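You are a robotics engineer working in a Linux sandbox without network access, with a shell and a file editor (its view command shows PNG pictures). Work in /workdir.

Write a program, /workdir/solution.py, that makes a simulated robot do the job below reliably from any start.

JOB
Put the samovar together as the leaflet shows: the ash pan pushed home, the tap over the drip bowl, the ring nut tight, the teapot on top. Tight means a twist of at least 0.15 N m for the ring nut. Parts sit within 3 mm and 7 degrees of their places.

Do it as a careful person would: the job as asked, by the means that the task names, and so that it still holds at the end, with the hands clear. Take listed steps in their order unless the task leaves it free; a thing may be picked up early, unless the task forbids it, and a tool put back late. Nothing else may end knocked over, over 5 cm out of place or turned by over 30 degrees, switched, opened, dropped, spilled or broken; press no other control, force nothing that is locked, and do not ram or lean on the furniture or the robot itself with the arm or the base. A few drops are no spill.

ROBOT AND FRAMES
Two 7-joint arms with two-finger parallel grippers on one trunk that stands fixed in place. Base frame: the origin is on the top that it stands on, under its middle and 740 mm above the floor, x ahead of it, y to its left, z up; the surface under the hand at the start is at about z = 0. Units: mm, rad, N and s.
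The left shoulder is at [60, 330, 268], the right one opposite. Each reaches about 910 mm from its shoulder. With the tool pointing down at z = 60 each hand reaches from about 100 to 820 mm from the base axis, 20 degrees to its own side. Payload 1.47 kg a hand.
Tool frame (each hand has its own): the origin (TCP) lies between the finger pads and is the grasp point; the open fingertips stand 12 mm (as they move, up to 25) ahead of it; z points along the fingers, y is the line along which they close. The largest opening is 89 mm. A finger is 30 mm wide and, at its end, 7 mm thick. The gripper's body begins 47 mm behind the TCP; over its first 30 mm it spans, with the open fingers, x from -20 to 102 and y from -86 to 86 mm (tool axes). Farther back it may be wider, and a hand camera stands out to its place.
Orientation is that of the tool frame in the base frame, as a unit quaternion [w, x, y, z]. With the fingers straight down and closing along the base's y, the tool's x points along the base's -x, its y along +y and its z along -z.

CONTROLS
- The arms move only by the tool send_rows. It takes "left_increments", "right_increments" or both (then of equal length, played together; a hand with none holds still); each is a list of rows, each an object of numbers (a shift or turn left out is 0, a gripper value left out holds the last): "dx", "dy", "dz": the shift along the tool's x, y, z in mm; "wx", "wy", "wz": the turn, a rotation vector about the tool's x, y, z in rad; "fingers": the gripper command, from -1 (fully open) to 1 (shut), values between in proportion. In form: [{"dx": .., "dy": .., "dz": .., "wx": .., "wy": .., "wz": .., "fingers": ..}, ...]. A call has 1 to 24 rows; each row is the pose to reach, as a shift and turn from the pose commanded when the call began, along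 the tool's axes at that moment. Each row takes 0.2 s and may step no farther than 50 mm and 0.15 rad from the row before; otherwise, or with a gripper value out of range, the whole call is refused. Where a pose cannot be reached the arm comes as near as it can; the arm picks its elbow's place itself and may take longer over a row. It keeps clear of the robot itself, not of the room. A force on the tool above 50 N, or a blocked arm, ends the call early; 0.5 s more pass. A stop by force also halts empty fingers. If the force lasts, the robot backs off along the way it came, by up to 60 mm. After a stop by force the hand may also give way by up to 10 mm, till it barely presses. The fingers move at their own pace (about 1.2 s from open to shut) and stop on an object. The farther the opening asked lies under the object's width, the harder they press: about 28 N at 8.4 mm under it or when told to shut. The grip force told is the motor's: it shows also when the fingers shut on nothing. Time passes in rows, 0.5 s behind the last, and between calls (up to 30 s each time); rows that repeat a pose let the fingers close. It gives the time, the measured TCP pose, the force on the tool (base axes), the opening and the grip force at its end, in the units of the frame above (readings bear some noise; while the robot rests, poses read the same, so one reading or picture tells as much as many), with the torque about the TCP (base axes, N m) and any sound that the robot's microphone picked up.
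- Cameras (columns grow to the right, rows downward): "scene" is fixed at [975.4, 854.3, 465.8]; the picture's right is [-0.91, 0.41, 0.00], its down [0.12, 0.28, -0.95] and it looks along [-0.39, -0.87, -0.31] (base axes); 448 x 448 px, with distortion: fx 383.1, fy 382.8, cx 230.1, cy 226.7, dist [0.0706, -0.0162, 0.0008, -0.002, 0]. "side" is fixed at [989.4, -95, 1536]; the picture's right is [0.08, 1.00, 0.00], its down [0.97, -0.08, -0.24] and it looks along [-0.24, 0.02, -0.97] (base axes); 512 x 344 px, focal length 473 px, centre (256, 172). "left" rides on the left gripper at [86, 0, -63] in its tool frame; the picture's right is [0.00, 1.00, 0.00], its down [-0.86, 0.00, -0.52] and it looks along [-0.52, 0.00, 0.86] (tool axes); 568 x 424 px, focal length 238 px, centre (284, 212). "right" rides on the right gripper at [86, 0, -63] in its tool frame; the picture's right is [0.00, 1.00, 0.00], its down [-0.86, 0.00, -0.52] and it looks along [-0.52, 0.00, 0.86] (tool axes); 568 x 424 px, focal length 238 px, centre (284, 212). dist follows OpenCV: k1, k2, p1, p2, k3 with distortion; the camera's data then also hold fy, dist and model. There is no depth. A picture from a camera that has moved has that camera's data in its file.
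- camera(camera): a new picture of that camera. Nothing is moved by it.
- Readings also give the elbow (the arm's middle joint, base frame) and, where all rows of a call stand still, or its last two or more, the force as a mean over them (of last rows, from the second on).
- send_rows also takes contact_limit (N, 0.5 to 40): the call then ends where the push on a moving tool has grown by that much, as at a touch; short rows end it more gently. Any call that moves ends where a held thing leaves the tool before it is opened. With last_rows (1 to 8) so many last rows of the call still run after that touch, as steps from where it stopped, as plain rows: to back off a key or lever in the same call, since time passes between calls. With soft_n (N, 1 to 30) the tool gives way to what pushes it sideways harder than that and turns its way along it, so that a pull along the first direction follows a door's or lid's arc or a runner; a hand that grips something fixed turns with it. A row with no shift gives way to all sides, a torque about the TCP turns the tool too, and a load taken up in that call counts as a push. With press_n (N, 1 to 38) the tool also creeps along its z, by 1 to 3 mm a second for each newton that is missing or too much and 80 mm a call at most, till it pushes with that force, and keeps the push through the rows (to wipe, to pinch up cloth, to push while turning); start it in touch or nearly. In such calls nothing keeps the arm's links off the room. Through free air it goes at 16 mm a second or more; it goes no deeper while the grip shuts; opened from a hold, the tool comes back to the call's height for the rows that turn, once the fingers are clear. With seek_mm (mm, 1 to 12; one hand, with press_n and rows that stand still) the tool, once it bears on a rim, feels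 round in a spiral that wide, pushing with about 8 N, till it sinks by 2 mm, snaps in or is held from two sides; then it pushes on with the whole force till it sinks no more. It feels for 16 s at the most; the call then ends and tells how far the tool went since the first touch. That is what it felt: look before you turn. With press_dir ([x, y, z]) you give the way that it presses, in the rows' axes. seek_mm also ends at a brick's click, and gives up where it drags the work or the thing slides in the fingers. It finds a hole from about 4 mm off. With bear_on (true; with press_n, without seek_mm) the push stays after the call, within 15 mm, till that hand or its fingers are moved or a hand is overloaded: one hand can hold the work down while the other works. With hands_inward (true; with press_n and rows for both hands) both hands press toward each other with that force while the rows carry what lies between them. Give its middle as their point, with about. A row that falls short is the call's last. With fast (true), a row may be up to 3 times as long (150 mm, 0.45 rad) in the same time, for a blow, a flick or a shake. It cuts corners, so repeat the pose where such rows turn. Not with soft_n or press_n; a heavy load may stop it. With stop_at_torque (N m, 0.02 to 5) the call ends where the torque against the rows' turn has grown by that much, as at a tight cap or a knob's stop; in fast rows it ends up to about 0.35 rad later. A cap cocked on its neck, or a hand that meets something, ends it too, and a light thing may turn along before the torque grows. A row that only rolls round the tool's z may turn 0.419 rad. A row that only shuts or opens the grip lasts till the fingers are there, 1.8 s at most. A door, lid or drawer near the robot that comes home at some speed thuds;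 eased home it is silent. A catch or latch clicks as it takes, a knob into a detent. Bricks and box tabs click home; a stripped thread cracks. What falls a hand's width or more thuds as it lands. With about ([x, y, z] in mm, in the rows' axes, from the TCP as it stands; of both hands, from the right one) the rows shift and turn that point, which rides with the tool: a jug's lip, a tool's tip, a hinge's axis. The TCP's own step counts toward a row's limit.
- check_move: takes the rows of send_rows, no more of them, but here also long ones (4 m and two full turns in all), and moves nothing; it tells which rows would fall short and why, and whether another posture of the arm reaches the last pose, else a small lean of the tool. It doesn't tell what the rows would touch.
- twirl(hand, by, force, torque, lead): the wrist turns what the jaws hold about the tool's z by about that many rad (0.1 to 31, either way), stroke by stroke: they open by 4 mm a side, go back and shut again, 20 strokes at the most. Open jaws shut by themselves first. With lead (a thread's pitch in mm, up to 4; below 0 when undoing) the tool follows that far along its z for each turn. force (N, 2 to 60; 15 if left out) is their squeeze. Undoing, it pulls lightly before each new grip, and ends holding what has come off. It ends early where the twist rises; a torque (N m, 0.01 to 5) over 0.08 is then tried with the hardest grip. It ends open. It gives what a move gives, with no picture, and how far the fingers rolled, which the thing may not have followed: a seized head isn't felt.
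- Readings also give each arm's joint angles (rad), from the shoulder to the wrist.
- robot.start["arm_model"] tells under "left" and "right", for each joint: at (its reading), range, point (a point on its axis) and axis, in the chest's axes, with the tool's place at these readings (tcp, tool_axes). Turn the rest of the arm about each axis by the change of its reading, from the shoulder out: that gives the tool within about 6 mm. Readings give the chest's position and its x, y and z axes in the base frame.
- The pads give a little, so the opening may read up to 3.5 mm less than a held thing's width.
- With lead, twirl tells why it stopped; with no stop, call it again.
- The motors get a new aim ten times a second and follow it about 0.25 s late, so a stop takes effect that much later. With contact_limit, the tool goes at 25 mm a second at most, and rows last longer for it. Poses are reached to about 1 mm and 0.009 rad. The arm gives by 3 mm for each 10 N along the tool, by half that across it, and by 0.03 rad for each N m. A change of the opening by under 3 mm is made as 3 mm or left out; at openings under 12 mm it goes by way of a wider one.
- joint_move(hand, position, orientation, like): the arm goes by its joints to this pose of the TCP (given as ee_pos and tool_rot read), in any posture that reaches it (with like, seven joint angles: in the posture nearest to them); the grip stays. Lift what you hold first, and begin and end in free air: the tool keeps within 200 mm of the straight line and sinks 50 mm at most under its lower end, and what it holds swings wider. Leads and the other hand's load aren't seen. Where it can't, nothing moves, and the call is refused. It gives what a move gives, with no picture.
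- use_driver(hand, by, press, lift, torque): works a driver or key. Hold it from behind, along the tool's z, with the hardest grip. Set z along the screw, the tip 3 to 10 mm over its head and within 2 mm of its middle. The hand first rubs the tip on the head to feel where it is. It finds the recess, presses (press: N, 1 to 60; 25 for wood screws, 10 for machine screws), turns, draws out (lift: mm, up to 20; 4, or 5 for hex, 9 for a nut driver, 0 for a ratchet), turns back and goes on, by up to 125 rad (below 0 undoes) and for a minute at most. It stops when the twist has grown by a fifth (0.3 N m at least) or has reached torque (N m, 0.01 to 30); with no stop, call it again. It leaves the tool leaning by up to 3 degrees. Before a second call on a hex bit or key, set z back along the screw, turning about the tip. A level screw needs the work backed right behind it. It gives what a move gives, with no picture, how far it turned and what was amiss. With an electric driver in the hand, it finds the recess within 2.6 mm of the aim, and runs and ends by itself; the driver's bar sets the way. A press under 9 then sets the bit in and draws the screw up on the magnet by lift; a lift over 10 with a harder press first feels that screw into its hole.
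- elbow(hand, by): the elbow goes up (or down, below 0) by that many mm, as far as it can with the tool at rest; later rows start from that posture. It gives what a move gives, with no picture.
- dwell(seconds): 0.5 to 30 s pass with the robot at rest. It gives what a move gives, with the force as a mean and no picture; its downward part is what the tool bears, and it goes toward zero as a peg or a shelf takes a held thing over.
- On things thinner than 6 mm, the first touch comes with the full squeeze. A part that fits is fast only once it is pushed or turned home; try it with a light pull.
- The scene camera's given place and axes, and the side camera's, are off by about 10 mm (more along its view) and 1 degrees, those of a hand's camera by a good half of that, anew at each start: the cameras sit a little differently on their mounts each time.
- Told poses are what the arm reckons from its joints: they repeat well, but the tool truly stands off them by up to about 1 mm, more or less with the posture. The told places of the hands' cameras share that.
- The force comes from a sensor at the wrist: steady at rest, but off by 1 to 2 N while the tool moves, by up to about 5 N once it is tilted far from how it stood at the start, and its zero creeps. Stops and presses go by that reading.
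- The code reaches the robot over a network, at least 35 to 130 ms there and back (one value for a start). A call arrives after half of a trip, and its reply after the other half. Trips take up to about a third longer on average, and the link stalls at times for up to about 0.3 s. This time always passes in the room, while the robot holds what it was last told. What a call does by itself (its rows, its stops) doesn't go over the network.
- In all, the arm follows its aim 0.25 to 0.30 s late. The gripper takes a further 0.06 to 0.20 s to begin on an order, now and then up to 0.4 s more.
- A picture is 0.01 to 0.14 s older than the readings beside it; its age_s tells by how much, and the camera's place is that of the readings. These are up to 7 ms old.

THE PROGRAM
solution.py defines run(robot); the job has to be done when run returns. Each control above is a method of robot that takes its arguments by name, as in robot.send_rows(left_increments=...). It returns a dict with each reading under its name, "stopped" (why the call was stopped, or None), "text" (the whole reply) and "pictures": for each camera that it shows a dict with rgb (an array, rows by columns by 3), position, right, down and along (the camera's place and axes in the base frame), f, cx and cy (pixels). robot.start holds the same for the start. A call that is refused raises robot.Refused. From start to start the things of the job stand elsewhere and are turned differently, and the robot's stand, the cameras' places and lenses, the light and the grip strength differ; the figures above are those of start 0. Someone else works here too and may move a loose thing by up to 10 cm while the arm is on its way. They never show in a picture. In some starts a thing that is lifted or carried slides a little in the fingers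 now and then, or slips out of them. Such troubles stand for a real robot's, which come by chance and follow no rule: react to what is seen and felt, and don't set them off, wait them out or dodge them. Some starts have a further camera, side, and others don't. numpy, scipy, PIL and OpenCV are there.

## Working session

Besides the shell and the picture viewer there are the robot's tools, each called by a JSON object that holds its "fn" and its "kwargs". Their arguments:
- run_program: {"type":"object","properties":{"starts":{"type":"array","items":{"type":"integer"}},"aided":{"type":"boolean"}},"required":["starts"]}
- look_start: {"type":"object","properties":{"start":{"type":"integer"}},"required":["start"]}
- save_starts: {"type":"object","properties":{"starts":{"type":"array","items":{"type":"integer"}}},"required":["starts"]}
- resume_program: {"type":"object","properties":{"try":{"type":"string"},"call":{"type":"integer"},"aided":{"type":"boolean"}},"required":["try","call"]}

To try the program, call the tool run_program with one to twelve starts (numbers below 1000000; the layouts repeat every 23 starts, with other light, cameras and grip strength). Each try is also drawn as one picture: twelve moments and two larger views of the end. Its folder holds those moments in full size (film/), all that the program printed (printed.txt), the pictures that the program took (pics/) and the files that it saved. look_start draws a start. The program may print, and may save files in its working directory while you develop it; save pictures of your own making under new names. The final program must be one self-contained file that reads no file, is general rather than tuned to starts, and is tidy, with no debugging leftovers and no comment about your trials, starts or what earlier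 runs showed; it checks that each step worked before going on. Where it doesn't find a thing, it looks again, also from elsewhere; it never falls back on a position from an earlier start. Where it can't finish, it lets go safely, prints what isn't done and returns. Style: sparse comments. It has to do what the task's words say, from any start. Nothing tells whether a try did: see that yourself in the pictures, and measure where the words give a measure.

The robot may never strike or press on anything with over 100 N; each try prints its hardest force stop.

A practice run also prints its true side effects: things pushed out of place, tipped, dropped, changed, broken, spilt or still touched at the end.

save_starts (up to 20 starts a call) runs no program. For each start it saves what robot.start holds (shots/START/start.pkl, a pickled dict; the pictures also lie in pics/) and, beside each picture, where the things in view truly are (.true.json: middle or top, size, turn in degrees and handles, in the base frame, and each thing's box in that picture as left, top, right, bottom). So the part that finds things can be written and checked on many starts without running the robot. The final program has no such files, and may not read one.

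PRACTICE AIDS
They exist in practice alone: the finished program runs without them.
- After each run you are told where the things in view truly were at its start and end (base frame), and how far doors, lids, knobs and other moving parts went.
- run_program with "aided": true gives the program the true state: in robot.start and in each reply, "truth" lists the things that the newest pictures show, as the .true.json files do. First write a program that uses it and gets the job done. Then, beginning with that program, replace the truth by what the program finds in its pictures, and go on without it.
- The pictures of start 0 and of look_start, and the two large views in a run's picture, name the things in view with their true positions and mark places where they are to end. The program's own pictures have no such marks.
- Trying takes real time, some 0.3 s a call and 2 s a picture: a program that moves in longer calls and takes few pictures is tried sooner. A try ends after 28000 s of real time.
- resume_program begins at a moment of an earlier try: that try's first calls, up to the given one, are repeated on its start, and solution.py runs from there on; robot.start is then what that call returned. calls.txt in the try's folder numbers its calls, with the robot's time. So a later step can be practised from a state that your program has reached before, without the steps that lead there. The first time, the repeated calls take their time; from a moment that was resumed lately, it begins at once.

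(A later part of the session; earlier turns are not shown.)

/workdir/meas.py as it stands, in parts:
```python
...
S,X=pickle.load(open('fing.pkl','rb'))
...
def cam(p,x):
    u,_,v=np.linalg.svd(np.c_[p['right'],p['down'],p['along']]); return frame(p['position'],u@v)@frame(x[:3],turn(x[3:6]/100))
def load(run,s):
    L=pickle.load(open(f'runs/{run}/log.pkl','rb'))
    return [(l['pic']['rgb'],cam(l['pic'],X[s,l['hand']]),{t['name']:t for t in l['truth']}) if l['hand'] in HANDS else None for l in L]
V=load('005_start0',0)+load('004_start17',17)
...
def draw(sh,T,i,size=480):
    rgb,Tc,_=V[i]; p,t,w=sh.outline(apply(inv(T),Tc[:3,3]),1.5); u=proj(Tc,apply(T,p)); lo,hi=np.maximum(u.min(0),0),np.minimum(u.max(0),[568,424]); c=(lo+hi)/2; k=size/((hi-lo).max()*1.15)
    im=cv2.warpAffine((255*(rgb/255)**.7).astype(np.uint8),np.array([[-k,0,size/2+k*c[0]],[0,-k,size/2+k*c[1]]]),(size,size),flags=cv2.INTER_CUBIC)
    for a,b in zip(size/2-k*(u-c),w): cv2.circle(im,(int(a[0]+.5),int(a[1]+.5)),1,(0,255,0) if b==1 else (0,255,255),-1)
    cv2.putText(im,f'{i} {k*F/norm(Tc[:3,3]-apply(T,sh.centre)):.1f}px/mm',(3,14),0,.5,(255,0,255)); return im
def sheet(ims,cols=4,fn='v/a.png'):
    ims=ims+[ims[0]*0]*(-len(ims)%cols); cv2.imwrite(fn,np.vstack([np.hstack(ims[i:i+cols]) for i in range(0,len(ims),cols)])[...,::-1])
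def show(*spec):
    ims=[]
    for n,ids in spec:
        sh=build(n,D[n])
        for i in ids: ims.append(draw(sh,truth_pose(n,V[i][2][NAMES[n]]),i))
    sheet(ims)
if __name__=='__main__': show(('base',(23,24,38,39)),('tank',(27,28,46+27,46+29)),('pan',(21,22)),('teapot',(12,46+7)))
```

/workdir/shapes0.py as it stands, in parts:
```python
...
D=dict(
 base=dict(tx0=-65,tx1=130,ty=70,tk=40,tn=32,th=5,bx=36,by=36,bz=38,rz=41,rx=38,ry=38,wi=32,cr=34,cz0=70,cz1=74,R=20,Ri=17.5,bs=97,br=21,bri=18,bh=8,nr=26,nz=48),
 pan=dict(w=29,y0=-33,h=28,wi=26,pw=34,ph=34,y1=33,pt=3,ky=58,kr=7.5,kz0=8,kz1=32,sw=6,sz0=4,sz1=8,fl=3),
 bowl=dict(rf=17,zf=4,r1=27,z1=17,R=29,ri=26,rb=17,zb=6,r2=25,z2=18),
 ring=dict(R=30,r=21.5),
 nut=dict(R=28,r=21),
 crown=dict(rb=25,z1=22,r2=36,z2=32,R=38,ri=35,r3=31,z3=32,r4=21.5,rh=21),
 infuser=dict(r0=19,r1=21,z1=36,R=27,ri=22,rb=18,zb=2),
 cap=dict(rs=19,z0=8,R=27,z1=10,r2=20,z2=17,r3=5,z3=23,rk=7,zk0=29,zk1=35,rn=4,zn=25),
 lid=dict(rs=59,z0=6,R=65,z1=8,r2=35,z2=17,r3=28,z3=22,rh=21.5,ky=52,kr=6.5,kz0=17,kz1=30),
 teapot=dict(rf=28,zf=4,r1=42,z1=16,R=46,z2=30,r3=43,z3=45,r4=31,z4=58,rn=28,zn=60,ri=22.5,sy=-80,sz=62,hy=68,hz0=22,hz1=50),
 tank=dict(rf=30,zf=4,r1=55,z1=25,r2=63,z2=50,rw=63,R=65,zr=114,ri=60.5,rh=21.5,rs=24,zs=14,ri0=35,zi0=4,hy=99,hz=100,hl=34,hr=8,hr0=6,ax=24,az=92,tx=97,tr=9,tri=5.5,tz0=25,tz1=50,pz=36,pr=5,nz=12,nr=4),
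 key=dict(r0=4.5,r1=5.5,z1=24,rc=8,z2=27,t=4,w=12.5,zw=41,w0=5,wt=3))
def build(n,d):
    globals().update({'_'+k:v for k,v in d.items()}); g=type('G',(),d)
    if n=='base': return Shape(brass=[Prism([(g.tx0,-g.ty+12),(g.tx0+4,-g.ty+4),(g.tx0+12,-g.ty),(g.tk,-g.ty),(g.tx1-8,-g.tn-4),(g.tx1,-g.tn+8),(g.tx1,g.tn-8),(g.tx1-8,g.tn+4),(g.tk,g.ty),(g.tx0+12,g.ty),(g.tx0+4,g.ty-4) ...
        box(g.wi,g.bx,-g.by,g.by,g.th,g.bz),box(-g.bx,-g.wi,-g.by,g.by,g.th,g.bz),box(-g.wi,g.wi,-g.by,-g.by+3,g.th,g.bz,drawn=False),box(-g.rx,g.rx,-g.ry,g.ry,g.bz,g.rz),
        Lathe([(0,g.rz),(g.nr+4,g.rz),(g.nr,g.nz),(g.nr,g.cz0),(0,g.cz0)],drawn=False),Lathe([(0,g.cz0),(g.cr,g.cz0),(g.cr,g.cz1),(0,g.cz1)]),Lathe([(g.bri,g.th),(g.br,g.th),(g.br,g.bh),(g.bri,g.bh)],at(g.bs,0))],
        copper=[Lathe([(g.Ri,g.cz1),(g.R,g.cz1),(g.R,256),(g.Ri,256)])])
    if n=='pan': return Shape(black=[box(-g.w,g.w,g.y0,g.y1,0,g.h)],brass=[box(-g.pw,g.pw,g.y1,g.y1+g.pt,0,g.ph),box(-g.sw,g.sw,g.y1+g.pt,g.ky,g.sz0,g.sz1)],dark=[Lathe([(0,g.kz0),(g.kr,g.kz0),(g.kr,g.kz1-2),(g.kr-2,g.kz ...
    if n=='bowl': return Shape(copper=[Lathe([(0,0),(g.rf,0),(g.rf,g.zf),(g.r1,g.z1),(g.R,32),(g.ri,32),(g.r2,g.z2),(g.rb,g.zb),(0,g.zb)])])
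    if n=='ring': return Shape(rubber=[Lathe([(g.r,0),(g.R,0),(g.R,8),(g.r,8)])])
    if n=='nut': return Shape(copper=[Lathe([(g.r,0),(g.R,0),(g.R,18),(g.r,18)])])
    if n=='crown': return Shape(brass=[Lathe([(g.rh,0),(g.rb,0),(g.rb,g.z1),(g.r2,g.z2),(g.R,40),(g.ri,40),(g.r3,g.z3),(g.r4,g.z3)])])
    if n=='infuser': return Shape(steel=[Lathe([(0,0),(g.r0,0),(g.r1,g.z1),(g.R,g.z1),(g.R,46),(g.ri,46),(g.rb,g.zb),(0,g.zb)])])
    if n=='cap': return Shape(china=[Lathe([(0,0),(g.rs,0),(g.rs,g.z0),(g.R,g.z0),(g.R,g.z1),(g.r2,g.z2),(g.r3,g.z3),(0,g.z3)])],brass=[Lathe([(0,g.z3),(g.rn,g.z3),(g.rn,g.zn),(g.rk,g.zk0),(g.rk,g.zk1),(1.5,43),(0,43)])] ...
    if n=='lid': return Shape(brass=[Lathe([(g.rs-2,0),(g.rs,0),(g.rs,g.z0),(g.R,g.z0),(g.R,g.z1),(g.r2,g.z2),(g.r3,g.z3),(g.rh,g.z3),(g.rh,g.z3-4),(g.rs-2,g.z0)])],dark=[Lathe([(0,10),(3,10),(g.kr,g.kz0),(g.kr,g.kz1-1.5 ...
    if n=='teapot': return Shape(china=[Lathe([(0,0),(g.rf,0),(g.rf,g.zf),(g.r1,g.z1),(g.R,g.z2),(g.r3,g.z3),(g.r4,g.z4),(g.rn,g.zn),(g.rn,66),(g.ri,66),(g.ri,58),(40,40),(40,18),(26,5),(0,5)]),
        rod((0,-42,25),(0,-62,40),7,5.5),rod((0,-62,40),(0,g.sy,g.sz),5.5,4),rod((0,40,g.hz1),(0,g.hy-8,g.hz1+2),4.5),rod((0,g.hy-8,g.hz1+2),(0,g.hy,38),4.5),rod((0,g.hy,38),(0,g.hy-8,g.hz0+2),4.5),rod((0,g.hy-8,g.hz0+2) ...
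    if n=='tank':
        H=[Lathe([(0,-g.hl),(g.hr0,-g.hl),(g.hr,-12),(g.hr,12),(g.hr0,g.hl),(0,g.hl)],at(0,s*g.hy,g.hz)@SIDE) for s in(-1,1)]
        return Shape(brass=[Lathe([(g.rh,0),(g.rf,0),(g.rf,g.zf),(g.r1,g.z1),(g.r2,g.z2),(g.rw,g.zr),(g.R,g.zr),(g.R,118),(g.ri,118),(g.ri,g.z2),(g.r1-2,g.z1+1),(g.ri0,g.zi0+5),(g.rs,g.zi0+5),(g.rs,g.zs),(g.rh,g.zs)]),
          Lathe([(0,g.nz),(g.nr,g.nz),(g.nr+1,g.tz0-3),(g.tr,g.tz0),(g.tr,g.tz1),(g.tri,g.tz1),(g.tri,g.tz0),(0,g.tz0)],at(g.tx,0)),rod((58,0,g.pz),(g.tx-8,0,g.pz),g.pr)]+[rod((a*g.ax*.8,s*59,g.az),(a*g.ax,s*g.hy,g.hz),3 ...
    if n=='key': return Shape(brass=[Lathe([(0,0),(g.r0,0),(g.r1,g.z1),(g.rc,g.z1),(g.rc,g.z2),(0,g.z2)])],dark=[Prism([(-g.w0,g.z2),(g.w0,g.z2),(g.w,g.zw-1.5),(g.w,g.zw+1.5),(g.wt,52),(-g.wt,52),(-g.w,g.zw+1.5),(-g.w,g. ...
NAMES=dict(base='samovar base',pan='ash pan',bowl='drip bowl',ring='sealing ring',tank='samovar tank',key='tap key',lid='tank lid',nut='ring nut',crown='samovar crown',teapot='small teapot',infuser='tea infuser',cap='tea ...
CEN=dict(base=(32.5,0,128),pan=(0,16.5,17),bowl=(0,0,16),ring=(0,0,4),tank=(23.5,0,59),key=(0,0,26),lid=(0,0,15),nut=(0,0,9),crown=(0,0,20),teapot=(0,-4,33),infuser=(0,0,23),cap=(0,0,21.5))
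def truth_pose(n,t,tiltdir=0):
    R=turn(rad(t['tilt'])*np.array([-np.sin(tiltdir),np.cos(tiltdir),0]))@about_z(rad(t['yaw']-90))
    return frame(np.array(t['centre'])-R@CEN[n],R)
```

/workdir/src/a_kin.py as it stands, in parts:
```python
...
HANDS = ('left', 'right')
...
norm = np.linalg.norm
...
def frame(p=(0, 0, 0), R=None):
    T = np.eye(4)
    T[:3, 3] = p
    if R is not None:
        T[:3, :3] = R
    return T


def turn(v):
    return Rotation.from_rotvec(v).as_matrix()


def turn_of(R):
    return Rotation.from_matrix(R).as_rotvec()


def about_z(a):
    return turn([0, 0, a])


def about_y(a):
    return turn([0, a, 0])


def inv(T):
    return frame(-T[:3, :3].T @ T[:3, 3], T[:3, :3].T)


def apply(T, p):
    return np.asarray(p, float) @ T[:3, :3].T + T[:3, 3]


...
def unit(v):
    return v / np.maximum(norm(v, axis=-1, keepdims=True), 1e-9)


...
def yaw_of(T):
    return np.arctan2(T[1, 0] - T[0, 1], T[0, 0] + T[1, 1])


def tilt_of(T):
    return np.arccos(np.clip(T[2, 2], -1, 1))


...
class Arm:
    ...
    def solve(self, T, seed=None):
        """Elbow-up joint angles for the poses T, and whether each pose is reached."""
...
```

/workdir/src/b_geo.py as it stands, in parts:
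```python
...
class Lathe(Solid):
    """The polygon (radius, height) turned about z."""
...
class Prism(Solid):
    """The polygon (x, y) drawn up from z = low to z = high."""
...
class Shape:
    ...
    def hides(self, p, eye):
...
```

```bash
cd /workdir && cat fing_fit.py && cat e2.py && head -40 truth_all.txt && ls runs/* && ls shots/0 shots/0/pics
```

```text
exec(open('src/a_kin.py').read())
import pickle,glob
from scipy.sparse import lil_matrix
np.set_printoptions(precision=2,suppress=True,linewidth=170)
MOUNT=frame([86.35,0,-63.2],about_y(-0.5437)@about_z(np.pi/2))
print(MOUNT)
F=237.5;C=np.array([283.5,211.5])
BA=pickle.load(open('ba_mounts.pkl','rb'))
def mount(x): return MOUNT@frame(x[:3],turn(x[3:6]/100))
def proj(x,P):
    c=apply(inv(mount(x)),P); return c[:,:2]/c[:,2:]*F+C
def back(x,uv,axis,val):
    M=mount(x); d=M[:3,:3]@np.r_[(np.array(uv)-C)/F,1]; return M[:3,3]+d*(val-M[axis,3])/d[axis]
x17=np.array([-4.7,3.5,-7.2,.25,-.8,-.45])
def px(a,b): return (a+.5)/3-.5,(b+.5)/3-.5+230
segs=[((622,222),(556,428),1,-44.35),((602,100),(625,193),1,-44.35),((558,78),(580,78),0,15),((546,90),(509,154),0,15),((482,180),(400,322),0,15),
      ((262,442),(85,552),0,7),((508,470),(530,470),0,-15),((380,338),(325,358),0,16)]
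S=np.array([[back(x17,px(*a),ax,v),back(x17,px(*b),ax,v)] for a,b,ax,v in segs])
side=np.array([1,1,1,1,1,1,1,1])
print(S.reshape(-1,6))
imgs=[];key=[]
for s in range(23):
    P=pickle.load(open(f'shots/{s}/start.pkl','rb'))['pictures']
    for h in HANDS:
        if (s,h) in BA:
            L=pickle.load(open(f'runs/005_start{s}/log.pkl','rb')); ims=[l['pic']['rgb'] for l in L if l['hand']==h and l['tag']=='cal']
        else: ims=[P[h]['rgb']]
        imgs.append([cv2.GaussianBlur(i.astype(np.float32).mean(2),(0,0),.6) for i in ims]);key.append((s,h))
def samples(S):
    P=[];Q=[];I=[];sg=[]
    for k,(a,b) in enumerate(S):
        n=[14,8,3,5,9,10,3,3][k]
        for m in(1,-1):
            for t in (np.arange(n)+.5)/n: P.append((a+(b-a)*t)*[1,m,1]);Q.append((b-a)*[0.01,0.01*m,0.01]);I.append(k);sg.append(m)
    return np.array(P),np.array(Q),np.array(I),np.array(sg)
POL=np.array([1,1,1,-1,-1,-1,-1,-1])
def normals(x,P,Q,I,sg):
    u=proj(x,P);t=unit(proj(x,P+Q)-u); return u,np.c_[t[:,1],-t[:,0]]*(POL[I]*sg)[:,None]
def search(g,u,n,r):
    o=np.arange(-r-1,r+1.01,.5); m=(u[:,None]+o[None,:,None]*n[:,None]).astype(np.float32)
    p=cv2.remap(g,m[...,0],m[...,1],cv2.INTER_CUBIC,borderMode=cv2.BORDER_REPLICATE); d=p[:,2:]-p[:,:-2]; oo=o[1:-1]
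    dark=np.exp(-np.maximum(p[:,:-2]-90,0)/30)
    k=(d*dark)[:,1:-1].argmax(1)+1; i=np.arange(len(u)); k=np.clip(k+np.where(d[i,k+1]>d[i,k],1,0),1,len(oo)-2);a,b,c=d[i,k-1],d[i,k],d[i,k+1]
    off=oo[k]+.5*np.clip(.5*(a-c)/np.minimum(a-2*b+c,-1e-3),-1,1)
    return off,(b>8)&(b>=a)&(b>=c)&(u[:,1]<420)
X=np.zeros((len(imgs),7))
P,Q,I,sg=samples(S)
def single(x,ims,P,Q,I,sg,rs):
    for r in rs:
        u,n=normals(x,P,Q,I,sg); obs=[]
        for g in ims:
            off,ok=search(g,u,n,r); obs.append((np.where(ok)[0],(u+n*off[:,None])[ok],n[ok]))
        i,v,nn=[np.concatenate(z) for z in zip(*obs)]
        x=least_squares(lambda x:np.r_[((proj(x,P[i])-v)*nn).sum(1)+x[6],x*[.05,.05,.05,.5,.5,.5,3]],x,loss='soft_l1' if r>3 else 'cauchy',f_scale=r/8).x
    return x,(i,v,nn)
for j,ims in enumerate(imgs):
    best=[]
    g=cv2.GaussianBlur(ims[0],(0,0),1.5)
    rng=np.random.default_rng(0)
    for x in rng.normal(size=(1500,7))*[4.5,4.5,4.5,.3,.3,.3,0]:
        u,n=normals(x,P,Q,I,sg);a=(u-3*n).astype(np.float32);b=(u+3*n).astype(np.float32)
        A=cv2.remap(g,a[None,:,0],a[None,:,1],1,borderMode=1);B=cv2.remap(g,b[None,:,0],b[None,:,1],1,borderMode=1); best.append((np.mean((B-A)/(A+B+10)),x))
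    X[j]=single(max(best,key=lambda z:z[0])[1],ims,P,Q,I,sg,(10,6,4))[0]
S0=S.copy()
for it in range(4):
    P,Q,I,sg=samples(S);O=[]
    for j,ims in enumerate(imgs):
        X[j],o=single(X[j],ims,P,Q,I,sg,(4,2.5) if it<2 else (2,));O.append(o)
    def res(z):
        Sx=z[:S.size].reshape(S.shape);Xx=z[S.size:].reshape(-1,7);P=samples(Sx)[0];out=[]
        for j,(i,v,nn) in enumerate(O):
            r=(((proj(Xx[j],P[i])-v)*nn).sum(1)+Xx[j,6])/.25; r=np.sign(r)*np.sqrt(2*np.log1p(r*r/2))/np.sqrt(len(imgs[j]));out.append(r)
            out.append(Xx[j]/[4.5,4.5,4.5,.7,.7,.7,.15])
            if key[j] in BA: out.append((Xx[j,:6]-BA[key[j]][:6])/[.6,.6,5,.15,.15,.3])
        out.append((Sx-S0).ravel()/4); out.append((Sx[:2,:,1].ravel()+44.35)/.03); out.append([(Sx[0,0,0]-Sx[0,1,0])/.05,(Sx[1,0,2]-Sx[1,1,2])/.05,(Sx[3,0,0]-Sx[3,1,0])/.1,(Sx[2,0,0]-Sx[2,1,0])/.1,(Sx[2,0,2]-Sx[2,1,2])/.1])
        return np.concatenate(out)
    s=least_squares(res,np.r_[S.ravel(),X.ravel()],max_nfev=8);S=s.x[:S.size].reshape(S.shape);X=s.x[S.size:].reshape(-1,7)
    print(it,s.cost)
print(S.reshape(-1,6)); P=samples(S)[0]
for j,k in enumerate(key):
    i,v,nn=O[j];r=((proj(X[j],P[i])-v)*nn).sum(1)+X[j,6]
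    if k in BA or k[0]==17: print(k,X[j],len(i),np.median(abs(r)).round(2),BA.get(k,np.zeros(6))[:6])
print(X.mean(0),X.std(0),abs(X).max(0))
print([round(float(np.median(abs(((proj(X[j],P[o[0]])-o[1])*o[2]).sum(1)+X[j,6]))),2) for j,o in enumerate(O)],[len(o[0]) for o in O])
pickle.dump((S,dict(zip(key,X))),open('fing.pkl','wb'))
W=[]
for j in (0,1,5,9):
    im=cv2.resize(cv2.cvtColor(imgs[j][0].astype(np.uint8),8)[230:,:284],None,fx=3,fy=3);u,n=normals(X[j],*samples(S))
    for a,b in zip(u,n): cv2.line(im,tuple(int(z) for z in (a-[0,230])*3+1),tuple(int(z) for z in (a+3*b-[0,230])*3+1),(0,255,0),1)
    W.append(im)
cv2.imwrite('v/a.png',np.vstack([np.hstack(W[:2]),np.hstack(W[2:])]))
def run(robot):
    b=Dev(robot); T=b.T; t0=time.time(); print('t0',t0)
    base=np.array(T['samovar base']['centre'])*[1,1,0]
    full=abs(base[1]+75)<2
    for h,c in(('left',base+[-60,270,12]),('right',base+[0,-290,12])):
        for hd,pt,d in ((0,30,400),(-80,15,380),(80,15,380),(150,0,430),(0,60,430),(-150,0,430),(0,0,400)):
            if b.jm(h,look(c,d,hd,pt),True): b.snap(h,'cal')
        b.jm(h,frame([380,330 if h=='left' else -330,420],hand_axes(0,0)))
    if not full: print('real',time.time()-t0); return
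    def C(n): return T[n]['centre']
    for h,n,p,views,z in (
        ('left','small teapot',None,((0,30,170),(150,-20,230),(0,60,190)),170),
        ('left','tank lid',None,((0,30,150),(150,-20,210)),170),
        ('left','teapot lid',None,((-15,35,140),(150,-22,170)),170),
        ('left','tea infuser',None,((-15,45,140),(145,-22,170)),170),
        ('left','drip bowl',None,((-10,40,140),(150,-22,170)),170),
        ('left','ash pan',None,((-25,35,150),(130,-22,190)),170),
        ('left','base',[560,-40,45],((90,-22,220),(100,-10,190)),200),
        ('left','chimney',[560,-75,245],((100,-30,160),(-40,35,150)),400)):
        for hd,pt,d in views:
            if b.hop(h,look(p or C(n),d,hd,pt),z): b.snap(h,n)
    b.hop('left',frame([380,330,420],hand_axes(0,0)),400)
    for h,n,p,views,z in (
        ('right','tank',[490,-290,100],((0,30,230),),250),
        ('right','tank',[560,-290,70],((-110,-22,230),),250),
        ('right','samovar crown',None,((-20,30,150),(-120,-20,190)),250),
        ('right','ring nut',None,((-5,35,140),(-150,-22,170)),200),
        ('right','sealing ring',None,((10,35,140),(-150,-22,170)),200),
        ('right','tap key',None,((-10,35,140),(-160,-22,160),(-100,-15,150)),200),
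        ('right','base',[620,-75,30],((-20,25,230),(-90,-20,260)),330)):
        for hd,pt,d in views:
            if b.hop(h,look(p or C(n),d,hd,pt),z): b.snap(h,n)
    b.hop('right',frame([400,-100,430],hand_axes(rad(90),0)),430)
    for hd in (90,0):
      b.jm('right',frame([400,-100,430],hand_axes(rad(hd),0)))
      b.jm('left',look([400,-100,480],330,90,-57))
      for w in (89,30):
        b.grip('right',w); b.snap('left','gripper')
    b.snap('scene','arms'); b.snap('side','arms')
    print('real',time.time()-t0)
--- 0 ['scene', 'left', 'right', 'side']
  ash pan                [595.0, 86.0, 29.0] [99.0, 68.0, 34.0] 90.0 0 [12.0, 46.0] {}
  dried mint box         [280.0, 310.0, 9.0] [70.0, 45.0, 18.0] 175.0 0 [0.0, 18.0] {}
  drip bowl              [730.0, 218.0, 28.0] [58.0, 58.0, 32.0] -70.0 0 [12.0, 44.0] {}
  fruit leather pack     [155.0, 230.0, 9.0] [85.0, 48.0, 18.0] 172.0 0 [0.0, 18.0] {}
  ring nut               [756.0, -412.0, 18.0] [56.0, 56.0, 18.0] -93.0 19 [0.0, 36.0] {}
  samovar base           [592.0, -75.0, 140.0] [140.0, 195.0, 256.0] 90.0 0 [12.0, 268.0] {}
  samovar crown          [511.0, -458.0, 32.0] [76.0, 76.0, 40.0] 16.0 0 [12.0, 52.0] {}
  samovar leaflet        [284.0, -315.0, 133.0] [420.0, 193.0, 265.0] 95.0 0 [0.0, 265.0] {}
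  samovar tank           [513.0, -290.0, 71.0] [214.0, 177.0, 118.0] 90.0 0 [12.0, 130.0] {}
  sealing ring           [747.0, -180.0, 16.0] [60.0, 60.0, 8.0] 61.0 24 [-4.0, 36.0] {}
  small teapot           [432.0, 124.0, 45.0] [152.0, 92.0, 66.0] -89.0 0 [12.0, 78.0] {}
  tank lid               [433.0, 291.0, 27.0] [130.0, 130.0, 30.0] 81.0 0 [12.0, 42.0] {}
  tap key                [705.0, -465.0, 38.0] [25.0, 16.0, 52.0] -162.0 0 [12.0, 64.0] {}
  tea infuser            [735.0, 129.0, 35.0] [54.0, 54.0, 46.0] 125.0 0 [12.0, 58.0] {}
  teapot lid             [621.0, 184.0, 34.0] [54.0, 54.0, 43.0] -75.0 0 [12.0, 55.0] {}
  turkish delight box    [286.0, 210.0, 11.0] [100.0, 52.0, 22.0] -174.0 0 [0.0, 22.0] {}
--- 1 ['scene', 'left', 'right', 'side']
  ash pan                [727.0, 179.0, 29.0] [99.0, 68.0, 34.0] -56.0 0 [12.0, 46.0] {}
  dried mint box         [280.0, 260.0, 9.0] [70.0, 45.0, 18.0] 175.0 0 [0.0, 18.0] {}
  drip bowl              [757.0, -173.0, 24.0] [58.0, 58.0, 32.0] -94.0 29 [-5.0, 53.0] {}
  fruit leather pack     [155.0, 180.0, 9.0] [85.0, 48.0, 18.0] 172.0 0 [0.0, 18.0] {}
  ring nut               [663.0, -490.0, 21.0] [56.0, 56.0, 18.0] -52.0 0 [12.0, 30.0] {}
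  samovar base           [593.0, -125.0, 140.0] [140.0, 195.0, 256.0] 90.0 0 [12.0, 268.0] {}
  samovar crown          [488.0, -528.0, 32.0] [76.0, 76.0, 40.0] 24.0 0 [12.0, 52.0] {}
  samovar leaflet        [259.0, -346.0, 133.0] [420.0, 193.0, 265.0] 85.0 0 [0.0, 265.0] {}
  samovar tank           [513.0, -340.0, 71.0] [214.0, 177.0, 118.0] 90.0 0 [12.0, 130.0] {}
  sealing ring           [690.0, -260.0, 16.0] [60.0, 60.0, 8.0] 90.0 0 [12.0, 20.0] {}
  small teapot           [429.0, -27.0, 45.0] [152.0, 92.0, 66.0] -93.0 0 [12.0, 78.0] {}
  tank lid               [453.0, 240.0, 27.0] [130.0, 130.0, 30.0] -147.0 0 [12.0, 42.0] {}
  tap key                [662.0, -328.0, 38.0] [25.0, 16.0, 52.0] 8.0 0 [12.0, 64.0] {}
  tea infuser            [580.0, 34.0, 35.0] [54.0, 54.0, 46.0] 3.0 0 [12.0, 58.0] {}
  teapot lid             [661.0, 1.0, 34.0] [54.0, 54.0, 43.0] -17.0 0 [12.0, 55.0] {}
  turkish delight box    [286.0, 160.0, 11.0] [100.0, 52.0, 22.0] -174.0 0 [0.0, 22.0] {}
--- 2 ['scene', 'left', 'right', 'side']
  ash pan                [686.0, 110.0, 29.0] [99.0, 68.0, 34.0] -174.0 0 [12.0, 46.0] {}
  dried mint box         [330.0, 360.0, 9.0] [70.0, 45.0, 18.0] 175.0 0 [0.0, 18.0] {}
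  drip bowl              [808.0, 73.0, 23.0] [58.0, 58.0, 32.0] 170.0 27 [-6.0, 52.0] {}
  fruit leather pack     [205.0, 280.0, 9.0] [85.0, 48.0, 18.0] 172.0 0 [0.0, 18.0] {}
  ring nut               [694.0, -345.0, 21.0] [56.0, 56.0, 18.0] -95.0 0 [12.0, 30.0] {}
runs/003_start0:
calls.txt
film
film.png
pics
printed.txt
solution.py

runs/004_start17:
calls.txt
film
film.png
log.pkl
pics
printed.txt
solution.py

runs/005_start0:
calls.txt
film
film.png
log.pkl
pics
printed.txt
solution.py

runs/005_start12:
calls.txt
film
film.png
log.pkl
pics
printed.txt
solution.py

runs/005_start21:
calls.txt
film
film.png
log.pkl
pics
printed.txt
solution.py

runs/005_start7:
calls.txt
film
film.png
log.pkl
pics
printed.txt
solution.py
shots/0:
pics
start.pkl

shots/0/pics:
000_left.json
000_left.png
000_left.true.json
000_right.json
000_right.png
000_right.true.json
000_scene.json
000_scene.png
000_scene.true.json
000_side.json
000_side.png
000_side.true.json
```

View /workdir/start0/pics/000_scene.png

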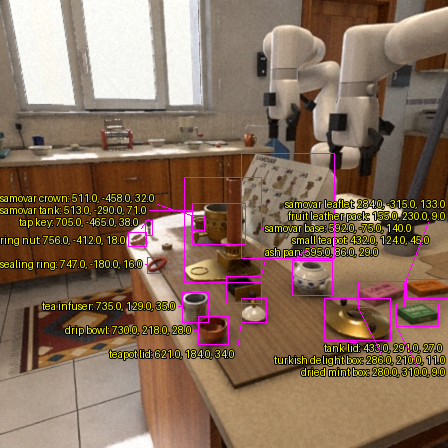

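View /workdir/start0/pics/000_side.png

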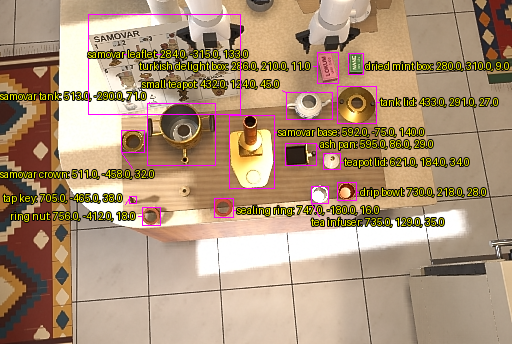

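```bash
cd /workdir && python3 - <<'E'
exec(open('meas.py').read().replace("__name__=='__main__'","False"))
show(('bowl',(19,20)),('infuser',(17,18)),('cap',(15,16)),('crown',(29,30)),('lid',(14,55)),('key',(79,80)))
E
```

```text
(no output)
```

View /workdir/v/a.png

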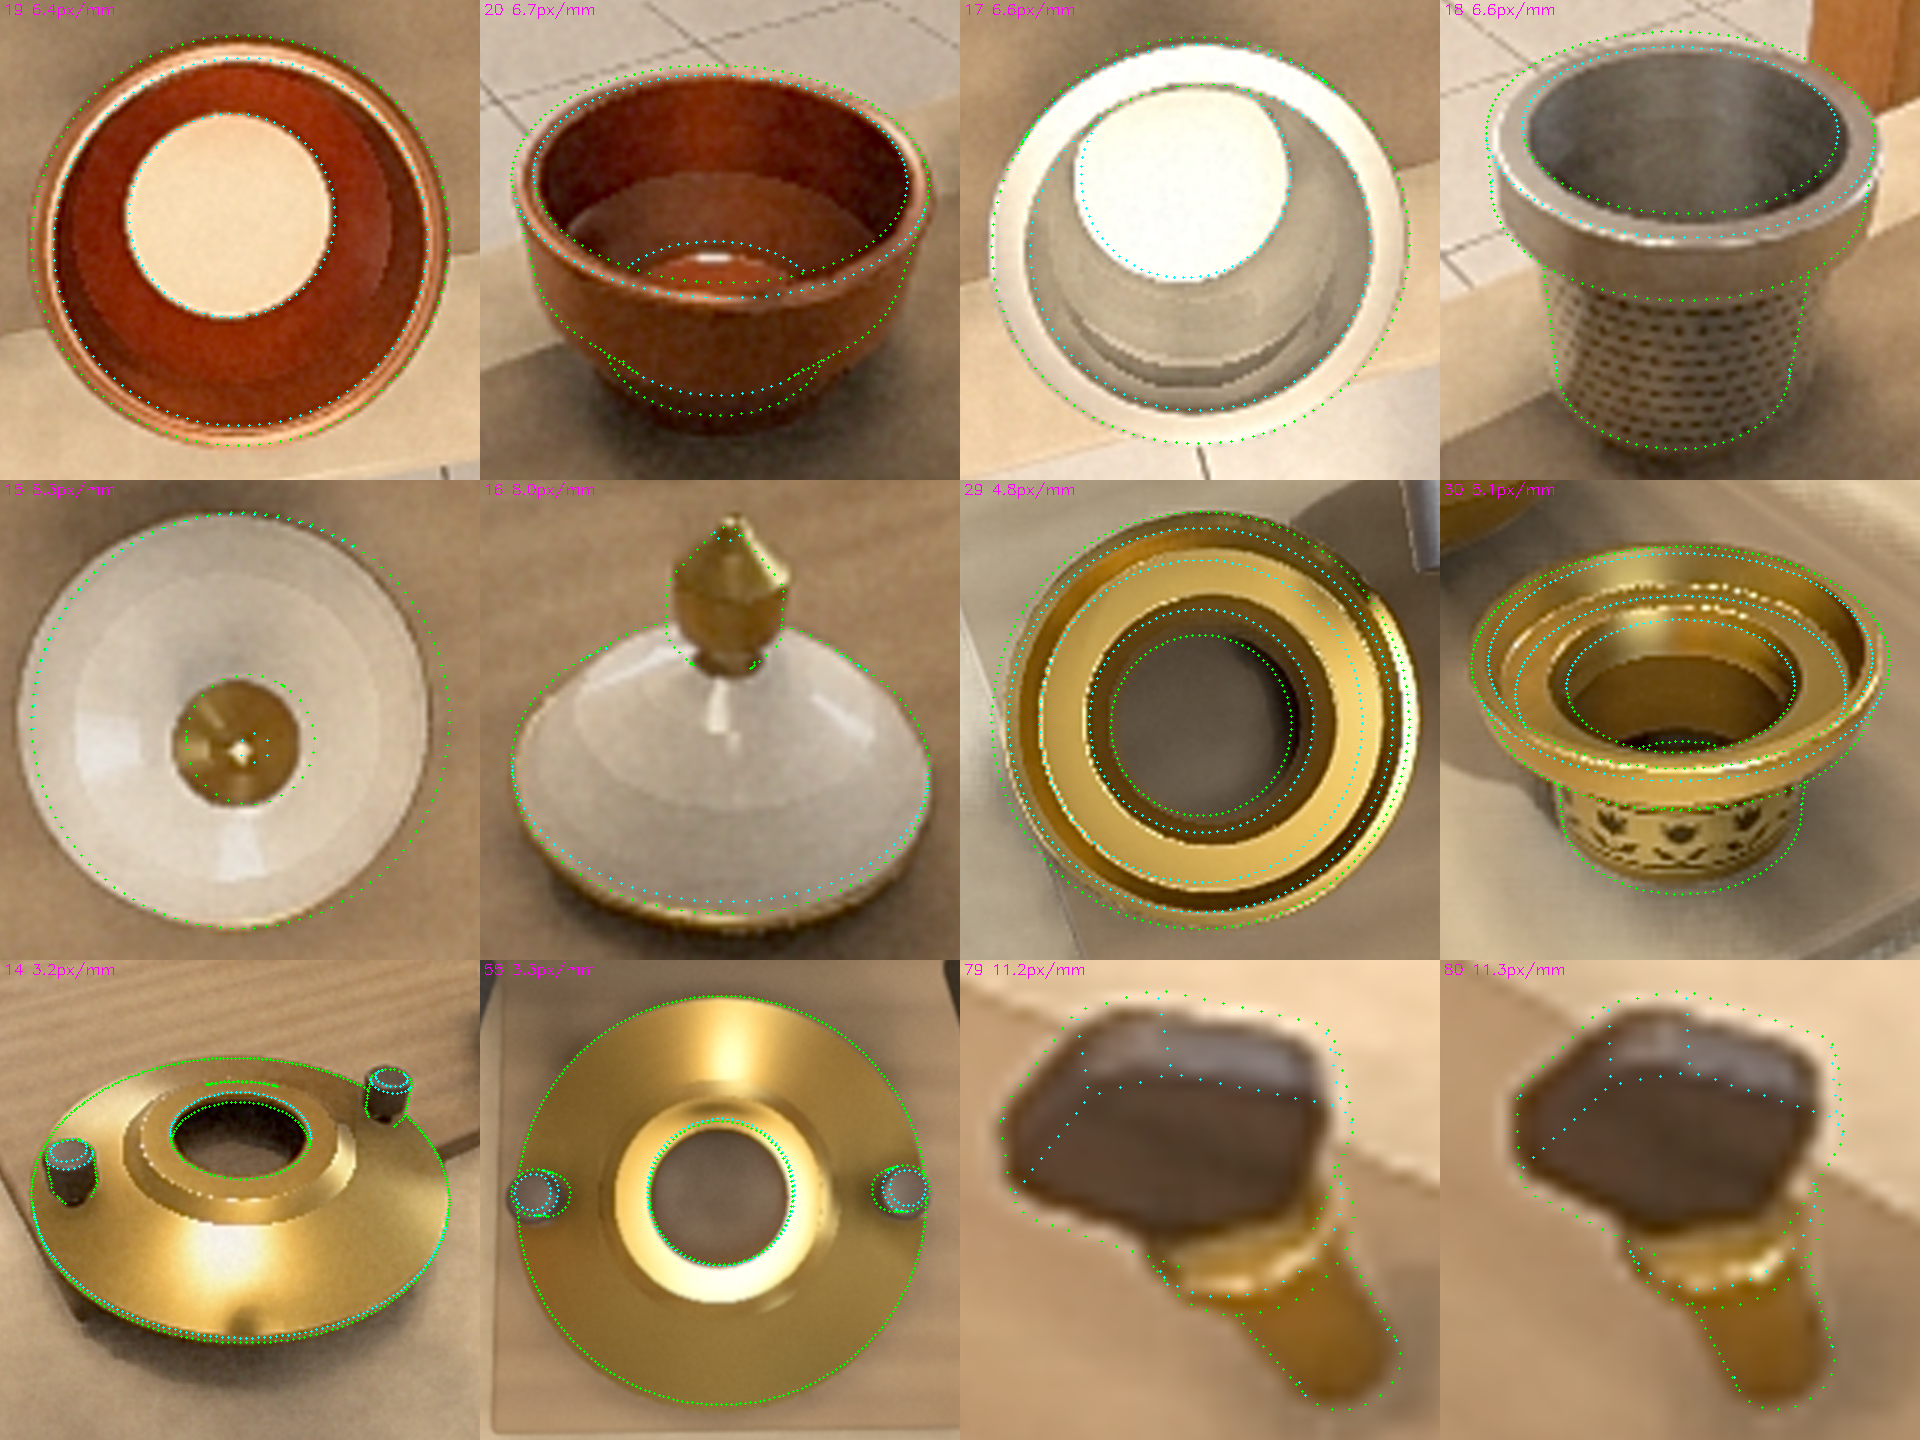

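```bash
cd /workdir && cat > src/d_see.py <<'E'


# ---------------------------------------------------------------- pictures

def blur(image, sigma):
    return cv2.GaussianBlur(image, (0, 0), sigma)


def sample(image, u):
    flat = u.reshape(-1, 2).astype(np.float32)
    grid = np.resize(flat, (len(flat) // 1024 + 1, 1024, 2))
    found = cv2.remap(image, grid, None, cv2.INTER_LINEAR).reshape((-1,) + image.shape[2:])
    return found[:len(flat)].reshape(u.shape[:-1] + image.shape[2:])


def across(u, ahead):
    return unit(ahead - u)[..., ::-1] * [1, -1]


class View:
    """A picture with its camera's pose; `cover` lists corner points of what blocks its sight."""

    def __init__(self, picture, pose, cover=()):
        self.eye, self.back = pose[:3, 3], inv(pose)
        self.focal, self.middle = picture['f'], np.array([picture['cx'], picture['cy']]) - .5
        self.rgb = blur(picture['rgb'].astype(np.float32), .6)
        self.open = np.zeros(self.rgb.shape[:2], np.float32)
        self.open[3:-3, 3:-3] = 1
        for corners in cover:
            cv2.fillConvexPoly(self.open, cv2.convexHull(self.project(corners).round().astype(np.int32)), 0)
        self.open = cv2.erode(self.open, np.ones((5, 5)))
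        grey = self.rgb.mean(2)
        mixed = np.dstack([grey, blur(self.rgb @ np.float32([[1, 0], [-1, .8], [0, -.8]]), .7)])
        scale = self.open[..., None] / 8 / (blur(grey, 3)[..., None] + 30)
        gx, gy = cv2.Sobel(mixed, -1, 1, 0) * scale, cv2.Sobel(mixed, -1, 0, 1) * scale
        self.tensor = np.dstack([(gx * gx).sum(2), (gx * gy).sum(2), (gy * gy).sum(2)])

    def project(self, p):
        c = apply(self.back, p)
        return c[..., :2] / np.maximum(c[..., 2:], 1) * self.focal + self.middle

    def shows(self, p):
        return (sample(self.open, self.project(p)) > .99) & (apply(self.back, p)[..., 2] > 10)

    def contrast(self, u, n):
        """How much more the picture changes along n than across it."""
        J = sample(self.tensor, u)
        along = J[..., 0] * n[..., 0] ** 2 + 2 * J[..., 1] * n[..., 0] * n[..., 1] + J[..., 2] * n[..., 1] ** 2
        return np.maximum(np.sqrt(abs(along)) - 1.5 * np.sqrt(abs(J[..., 0] + J[..., 2] - along)), 0)

    def edges(self, p, tangent, blurred):
        """For model edge points: image normals, offsets to the picture's edges and how sure these are."""
        u = self.project(p)
        n = across(u, self.project(p + .1 * tangent))
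        steps = int(5 * blurred) + 4
        offset = np.arange(-steps, steps + 1) * .5
        e = self.contrast(u[:, None] + offset[:, None] * n[:, None], n[:, None])
        before, here, after = e[:, :-2], e[:, 1:-1], e[:, 2:]
        offset = offset[1:-1] + .25 * ((after - before) / np.maximum(2 * here - before - after, 1e-6)).clip(-1, 1)
        pull = ((here > before) & (here >= after)) * here ** 2 / (here ** 2 + .025 ** 2)
        pull = pull * np.exp(-.5 * (offset / blurred) ** 2)
        share = pull ** 2 / ((pull ** 2).sum(1, keepdims=True) + 1e-9)
        return n, (share * offset).sum(1), pull.max(1)

    def outline(self, shape, T, others=()):
        step = np.clip(3 * norm(apply(T, shape.centre) - self.eye) / self.focal, 1.5, 6)
        p, tangent, weight = shape.outline(apply(inv(T), self.eye), step)
        p, tangent = apply(T, p), tangent @ T[:3, :3].T
        seen = self.shows(p)
        for other, pose in others:
            back = inv(pose)
            seen[seen] = ~other.hides(apply(back, p[seen] + .6 * unit(self.eye - p[seen])), apply(back, self.eye))
        return apply(inv(T), p[seen]), tangent[seen] @ T[:3, :3], weight[seen]


def fit(shape, T, views, others=(), give=(20, 20, 20, .3, .3, .5), blurs=(3, 2, 1.3, .8)):
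    """Move the pose T, which is known to within `give`, onto the pictures' edges; also tells the match."""
    start, stiff, match = T, 1 / np.square(give), 0
    for blurred in blurs:
        outlines = [view.outline(shape, T, others) for view in views]
        for _ in range(4):
            centre = apply(T, shape.centre)
            away = np.r_[centre - apply(start, shape.centre), turn_of(T[:3, :3] @ start[:3, :3].T)]
            H, b, found, total = np.diag(stiff), -stiff * away, 0, 5
            for view, (p, tangent, weight) in zip(views, outlines):
                if len(p):
                    p = apply(T, p)
                    n, offset, sure = view.edges(p, tangent @ T[:3, :3].T, blurred)
                    c = apply(view.back, p)
                    g = np.c_[n, -(n * c[:, :2]).sum(1) / c[:, 2]] * view.focal / c[:, 2:] @ view.back[:3, :3]
                    J = np.c_[g, np.cross(p - centre, g)]
                    w = weight * sure / (2 * blurred ** 2 + 2)
                    H, b = H + J.T * w @ J, b + J.T @ (w * offset)
                    found, total = found + weight @ sure, total + weight.sum()
            step = 1.3 * np.linalg.solve(H, b)
            T, match = frame(centre + step[:3], turn(step[3:])) @ frame(-centre) @ T, found / total
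    return T, match
E
python3 - <<'E'
s=open('/workdir/shapes0.py').read()
s=s.replace("tx0=-65,tx1=130,ty=70,tk=40,tn=32,th=5,bx=36,by=36,bz=38,rz=41","tx0=-55,tx1=140,ty=70,tk=50,tn=32,th=5,bx=36,by=36,bz=40,rz=43").replace("bs=97,br=21,bri=18","bs=104,br=24,bri=21")
s=s.replace("pan=dict(w=29,y0=-33,h=28","pan=dict(w=27.5,y0=-32,h=25")
s=s.replace("bowl=dict(rf=17,zf=4,r1=27,z1=17,R=29,ri=26,rb=17,zb=6,r2=25,z2=18)","bowl=dict(rf=20,zf=3,r1=27,z1=16,R=28.5,ri=26,rb=17,zb=4,r2=25,z2=16)")
s=s.replace("r3=31,z3=32,r4=21.5,rh=21)","r3=33,z3=33,r4=24,z4=25,rh=21.5)").replace("(g.r4,g.z3)])","(g.r4,g.z3),(g.rh,g.z4)])")
s=s.replace("r0=19,r1=21,z1=36,R=27,ri=22,rb=18","r0=20.5,r1=22,z1=36,R=27,ri=22,rb=19")
s=s.replace("r2=35,z2=17,r3=28,z3=22,rh=21.5","r2=34,z2=18,r3=30,z3=22,rh=22")
s=s.replace("sy=-80","sy=-76").replace("hl=34","hl=29").replace("tx=97","tx=100").replace("R=65,zr","R=64.5,zr").replace("rc=8,z2=27,t=4,w=12.5","rc=7.5,z2=27,t=3.5,w=12")
s=s.replace("base=(32.5,0,128)","base=(42.5,0,128)").replace("teapot=(0,-4,33)","teapot=(0,-1.5,33)")
open('/workdir/shapes0.py','w').write(s)
E
cat > dimfit.py <<'E'
exec(open('meas.py').read().replace("__name__=='__main__'","False")); exec(open('src/d_see.py').read())
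def boxc(x0,x1,y0,y1,z0,z1): return np.array([[x,y,z] for x in(x0,x1) for y in(y0,y1) for z in(z0,z1)],float)
MOUNT=frame([86.35,0,-63.2],about_y(-0.5437)@about_z(np.pi/2))
def mk(run,s):
    out=[]
    for l in pickle.load(open(f'runs/{run}/log.pkl','rb')):
        if l['hand'] not in HANDS: out.append(None); continue
        tool=cam(l['pic'],np.zeros(6))@inv(MOUNT)
        cover=[apply(tool,b*[1,m,1]) for m in(1,-1) for b in(boxc(-16,17,44,53,-30,12),boxc(-14,11,44,62,-45,-8),boxc(-14,11,30,86,-60,-38))]
        out.append(View(l['pic'],cam(l['pic'],X[s,l['hand']]),cover))
    return out
W=mk('005_start0',0)+mk('004_start17',17)
SETS=dict(teapot=[(12,13),(52,53,54)],lid=[(14,0,1),(55,56)],cap=[(15,16),(57,58)],infuser=[(17,18)],bowl=[(19,20),(59,60)],pan=[(21,22),(61,62,63)],base=[(23,24,25,26,38,39)],
  tank=[(27,28),(70,71,72)],crown=[(29,30),(73,74)],nut=[(31,32),(75,76)],ring=[(33,34),(77,78)],key=[(79,80)])
def start(n,ids):
    t=V[ids[0]][2][NAMES[n]]; sh=build(n,D[n]); vs=[W[i] for i in ids]
    if t['tilt']<2: return fit(sh,truth_pose(n,t),vs,give=(3,3,.3,.002,.002,.02))[0]
    return max((fit(sh,truth_pose(n,t,a),vs) for a in np.arange(8)*np.pi/4),key=lambda z:z[1])[0]
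def score(sh,Ts,sets,b):
    f=t=0
    for T,ids in zip(Ts,sets):
        for i in ids:
            p,ta,w=W[i].outline(sh,T)
            if len(p): f+=w@W[i].edges(apply(T,p),ta@T[:3,:3].T,b)[2]; t+=w.sum()
    return f,t
if __name__=='__main__':
  Lathe.surface0=Lathe.surface; Prism.surface0=Prism.surface
  Lathe.surface=lambda s,st:s.surface0(15); Prism.surface=lambda s,st:s.surface0(15)
  for n in sys.argv[1:]:
    sets=SETS[n]; Ts=[start(n,ids) for ids in sets]; d=dict(D[n]); d0=dict(d)
    for b,st in((2,1),(1.4,1),(1,.5),(.9,.25)):
        def val(d):
            f,t=score(build(n,d),Ts,sets,b); return f-.3*t-.25*sum((d[k]-d0[k])**2 for k in d)
        best=val(d)
        for k in d:
            for sg in(1,-1):
                moved=False
                while True:
                    e=dict(d); e[k]+=sg*st; v=val(e)
                    if v>best+.3: best,d,moved=v,e,True
                    else: break
                if moved: break
        sh=build(n,d)
        R=[fit(sh,T,[W[i] for i in ids],give=(3,3,.3,.002,.002,.02) if tilt_of(T)<.05 else (5,5,5,.1,.1,.1),blurs=(1.3,.8)) for T,ids in zip(Ts,sets)]; Ts=[r[0] for r in R]
    print(n,{k:v for k,v in d.items()},[round(r[1],2) for r in R])
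    for T,ids in zip(Ts,sets):
        t=V[ids[0]][2][NAMES[n]]; print('   centre in part',apply(inv(T),t['centre']),'tilt',np.degrees(tilt_of(T)).round(1),t['tilt'],'yaw',np.degrees(yaw_of(T)).round(1),t['yaw']-90)
    pickle.dump((d,Ts),open(f'v/dim_{n}.pkl','wb'))
E
export OMP_NUM_THREADS=1 OPENBLAS_NUM_THREADS=1; time (python3 dimfit.py base pan bowl ring nut crown > o1.txt 2>&1 & python3 dimfit.py tank key lid teapot infuser cap > o2.txt 2>&1; wait); cat o1.txt o2.txt
```

```text
base {'tx0': -54.25, 'tx1': 139.75, 'ty': 70, 'tk': 56, 'tn': 37.5, 'th': 7, 'bx': 37.5, 'by': 37.5, 'bz': 44, 'rz': 43.5, 'rx': 39, 'ry': 38.5, 'wi': 31, 'cr': 35.5, 'cz0': 73.5, 'cz1': 79.75, 'R': 19.75, 'Ri': 17.5, 'bs': 103.25, 'br': 24, 'bri': 24, 'bh': 9.25, 'nr': 26, 'nz': 48} [np.float64(0.49)]
   centre in part [ 41.62  -0.96 126.74] tilt 0.4 0 yaw 1.3 0.0
pan {'w': 27.5, 'y0': -32.25, 'h': 24, 'wi': 26, 'pw': 33.25, 'ph': 33.5, 'y1': 33, 'pt': 3, 'ky': 58.5, 'kr': 7.25, 'kz0': 9, 'kz1': 29, 'sw': 4.5, 'sz0': 4.25, 'sz1': 5, 'fl': 3} [np.float64(0.65), np.float64(0.57)]
   centre in part [-0.67 16.77 17.14] tilt 0.0 0 yaw 1.2 0.0
   centre in part [-2.27 17.23 17.73] tilt 0.1 0 yaw 158.2 -203.0
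bowl {'rf': 20.5, 'zf': 7.25, 'r1': 27, 'z1': 14, 'R': 28.5, 'ri': 26, 'rb': 17.5, 'zb': 3.5, 'r2': 25.75, 'z2': 14} [np.float64(0.6), np.float64(0.62)]
   centre in part [ 0.25 -0.83 17.36] tilt 0.0 0 yaw -160.0 -160.0
   centre in part [-0.8   0.04 17.14] tilt 0.0 0 yaw 121.0 -239.0
ring {'R': 30, 'r': 21.25} [np.float64(0.78), np.float64(0.73)]
   centre in part [ 1.46 -2.49  5.41] tilt 24.0 24 yaw -12.7 -29.0
   centre in part [1.09 0.53 4.52] tilt 0.0 0 yaw -150.0 -150.0
nut {'R': 27.75, 'r': 20.75} [np.float64(0.72), np.float64(0.79)]
   centre in part [ 0.51  3.   10.34] tilt 19.0 19 yaw -169.6 -183.0
   centre in part [1.07 0.26 9.44] tilt 0.0 0 yaw -149.0 -149.0
crown {'rb': 24.75, 'z1': 21, 'r2': 37, 'z2': 32.5, 'R': 37.75, 'ri': 35, 'r3': 33, 'z3': 32.75, 'r4': 23.75, 'z4': 24.0, 'rh': 21.75} [np.float64(0.72), np.float64(0.78)]
   centre in part [ 1.73 -0.85 20.15] tilt 0.2 0 yaw -74.0 -74.0
   centre in part [-0.1   0.96 20.54] tilt 0.1 0 yaw 117.0 -243.0
tank {'rf': 30, 'zf': 4, 'r1': 55, 'z1': 25, 'r2': 65, 'z2': 50.0, 'rw': 64.25, 'R': 64.0, 'zr': 118, 'ri': 59.25, 'rh': 23.75, 'rs': 24, 'zs': 9, 'ri0': 37.0, 'zi0': 4, 'hy': 97.75, 'hz': 96.5, 'hl': 28.5, 'hr': 8.25, 'hr0': 6, 'ax': 24, 'az': 91.75, 'tx': 99, 'tr': 9, 'tri': 8.0, 'tz0': 23, 'tz1': 48.5, 'pz': 33.75, 'pr': 5, 'nz': 10, 'nr': 4.25} [np.float64(0.58), np.float64(0.6)]
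   centre in part [24.53 -0.8  59.75] tilt 0.4 0 yaw 0.2 0.0
   centre in part [22.78 -0.16 58.87] tilt 0.1 0 yaw 0.1 0.0
key {'r0': 4.5, 'r1': 7.5, 'z1': 25, 'rc': 7.5, 'z2': 27, 't': 2.75, 'w': 11.75, 'zw': 41, 'w0': 4.5, 'wt': 2.75} [np.float64(0.72)]
   centre in part [ 0.21  0.93 26.06] tilt 0.0 0 yaw -136.2 -136.0
lid {'rs': 59, 'z0': 7.25, 'R': 65.75, 'z1': 7.5, 'r2': 30, 'z2': 22, 'r3': 30, 'z3': 22, 'rh': 20.75, 'ky': 52, 'kr': 7.25, 'kz0': 20, 'kz1': 29.5} [np.float64(0.41), np.float64(0.64)]
   centre in part [ 0.12 -0.74 14.28] tilt 0.2 0 yaw -7.9 -9.0
   centre in part [ 1.58 -0.72 15.34] tilt 0.1 0 yaw -0.1 0.0
teapot {'rf': 30.5, 'zf': 2.75, 'r1': 40, 'z1': 15.25, 'R': 47, 'z2': 31, 'r3': 43, 'z3': 48, 'r4': 31, 'z4': 58, 'rn': 27, 'zn': 59.5, 'ri': 23.25, 'sy': -70.75, 'sz': 61.5, 'hy': 73.5, 'hz0': 25.5, 'hz1': 50.5} [np.float64(0.6), np.float64(0.55)]
   centre in part [ 0.02  0.13 32.85] tilt 0.2 0 yaw -178.5 -179.0
   centre in part [ 1.12  0.13 33.97] tilt 0.1 0 yaw -0.1 0.0
infuser {'r0': 19.5, 'r1': 22, 'z1': 36, 'R': 27, 'ri': 22.75, 'rb': 18.75, 'zb': 1.5} [np.float64(0.61)]
   centre in part [ 0.1   0.7  24.45] tilt 0.1 0 yaw 35.0 35.0
cap {'rs': 22.5, 'z0': 9.5, 'R': 26.75, 'z1': 9.75, 'r2': 18, 'z2': 17, 'r3': 5, 'z3': 23, 'rk': 7, 'zk0': 30, 'zk1': 37, 'rn': 3, 'zn': 25} [np.float64(0.59), np.float64(0.55)]
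   centre in part [-0.89 -1.82 22.25] tilt 0.1 0 yaw -165.0 -165.0
   centre in part [-0.16 -1.52 21.89] tilt 0.0 0 yaw 84.0 84.0
real	0m30.702s
user	0m49.625s
sys	0m1.921s
```

```bash
cd /workdir && cat > show2.py <<'E'
exec(open('dimfit.py').read().replace("__name__=='__main__'","False"))
ims=[]
for a in sys.argv[2:]:
    n,i=a.split(':'); i=int(i); d,Ts=pickle.load(open(f'v/dim_{n}.pkl','rb')); T=[T for T,ids in zip(Ts,SETS[n]) if i in ids][0]
    ims.append(draw(build(n,d),T,i,int(sys.argv[1])))
sheet(ims,3)
E
python3 show2.py 500 base:23 base:24 base:38 base:39 base:25 tank:28
```

```text
(no output)
```

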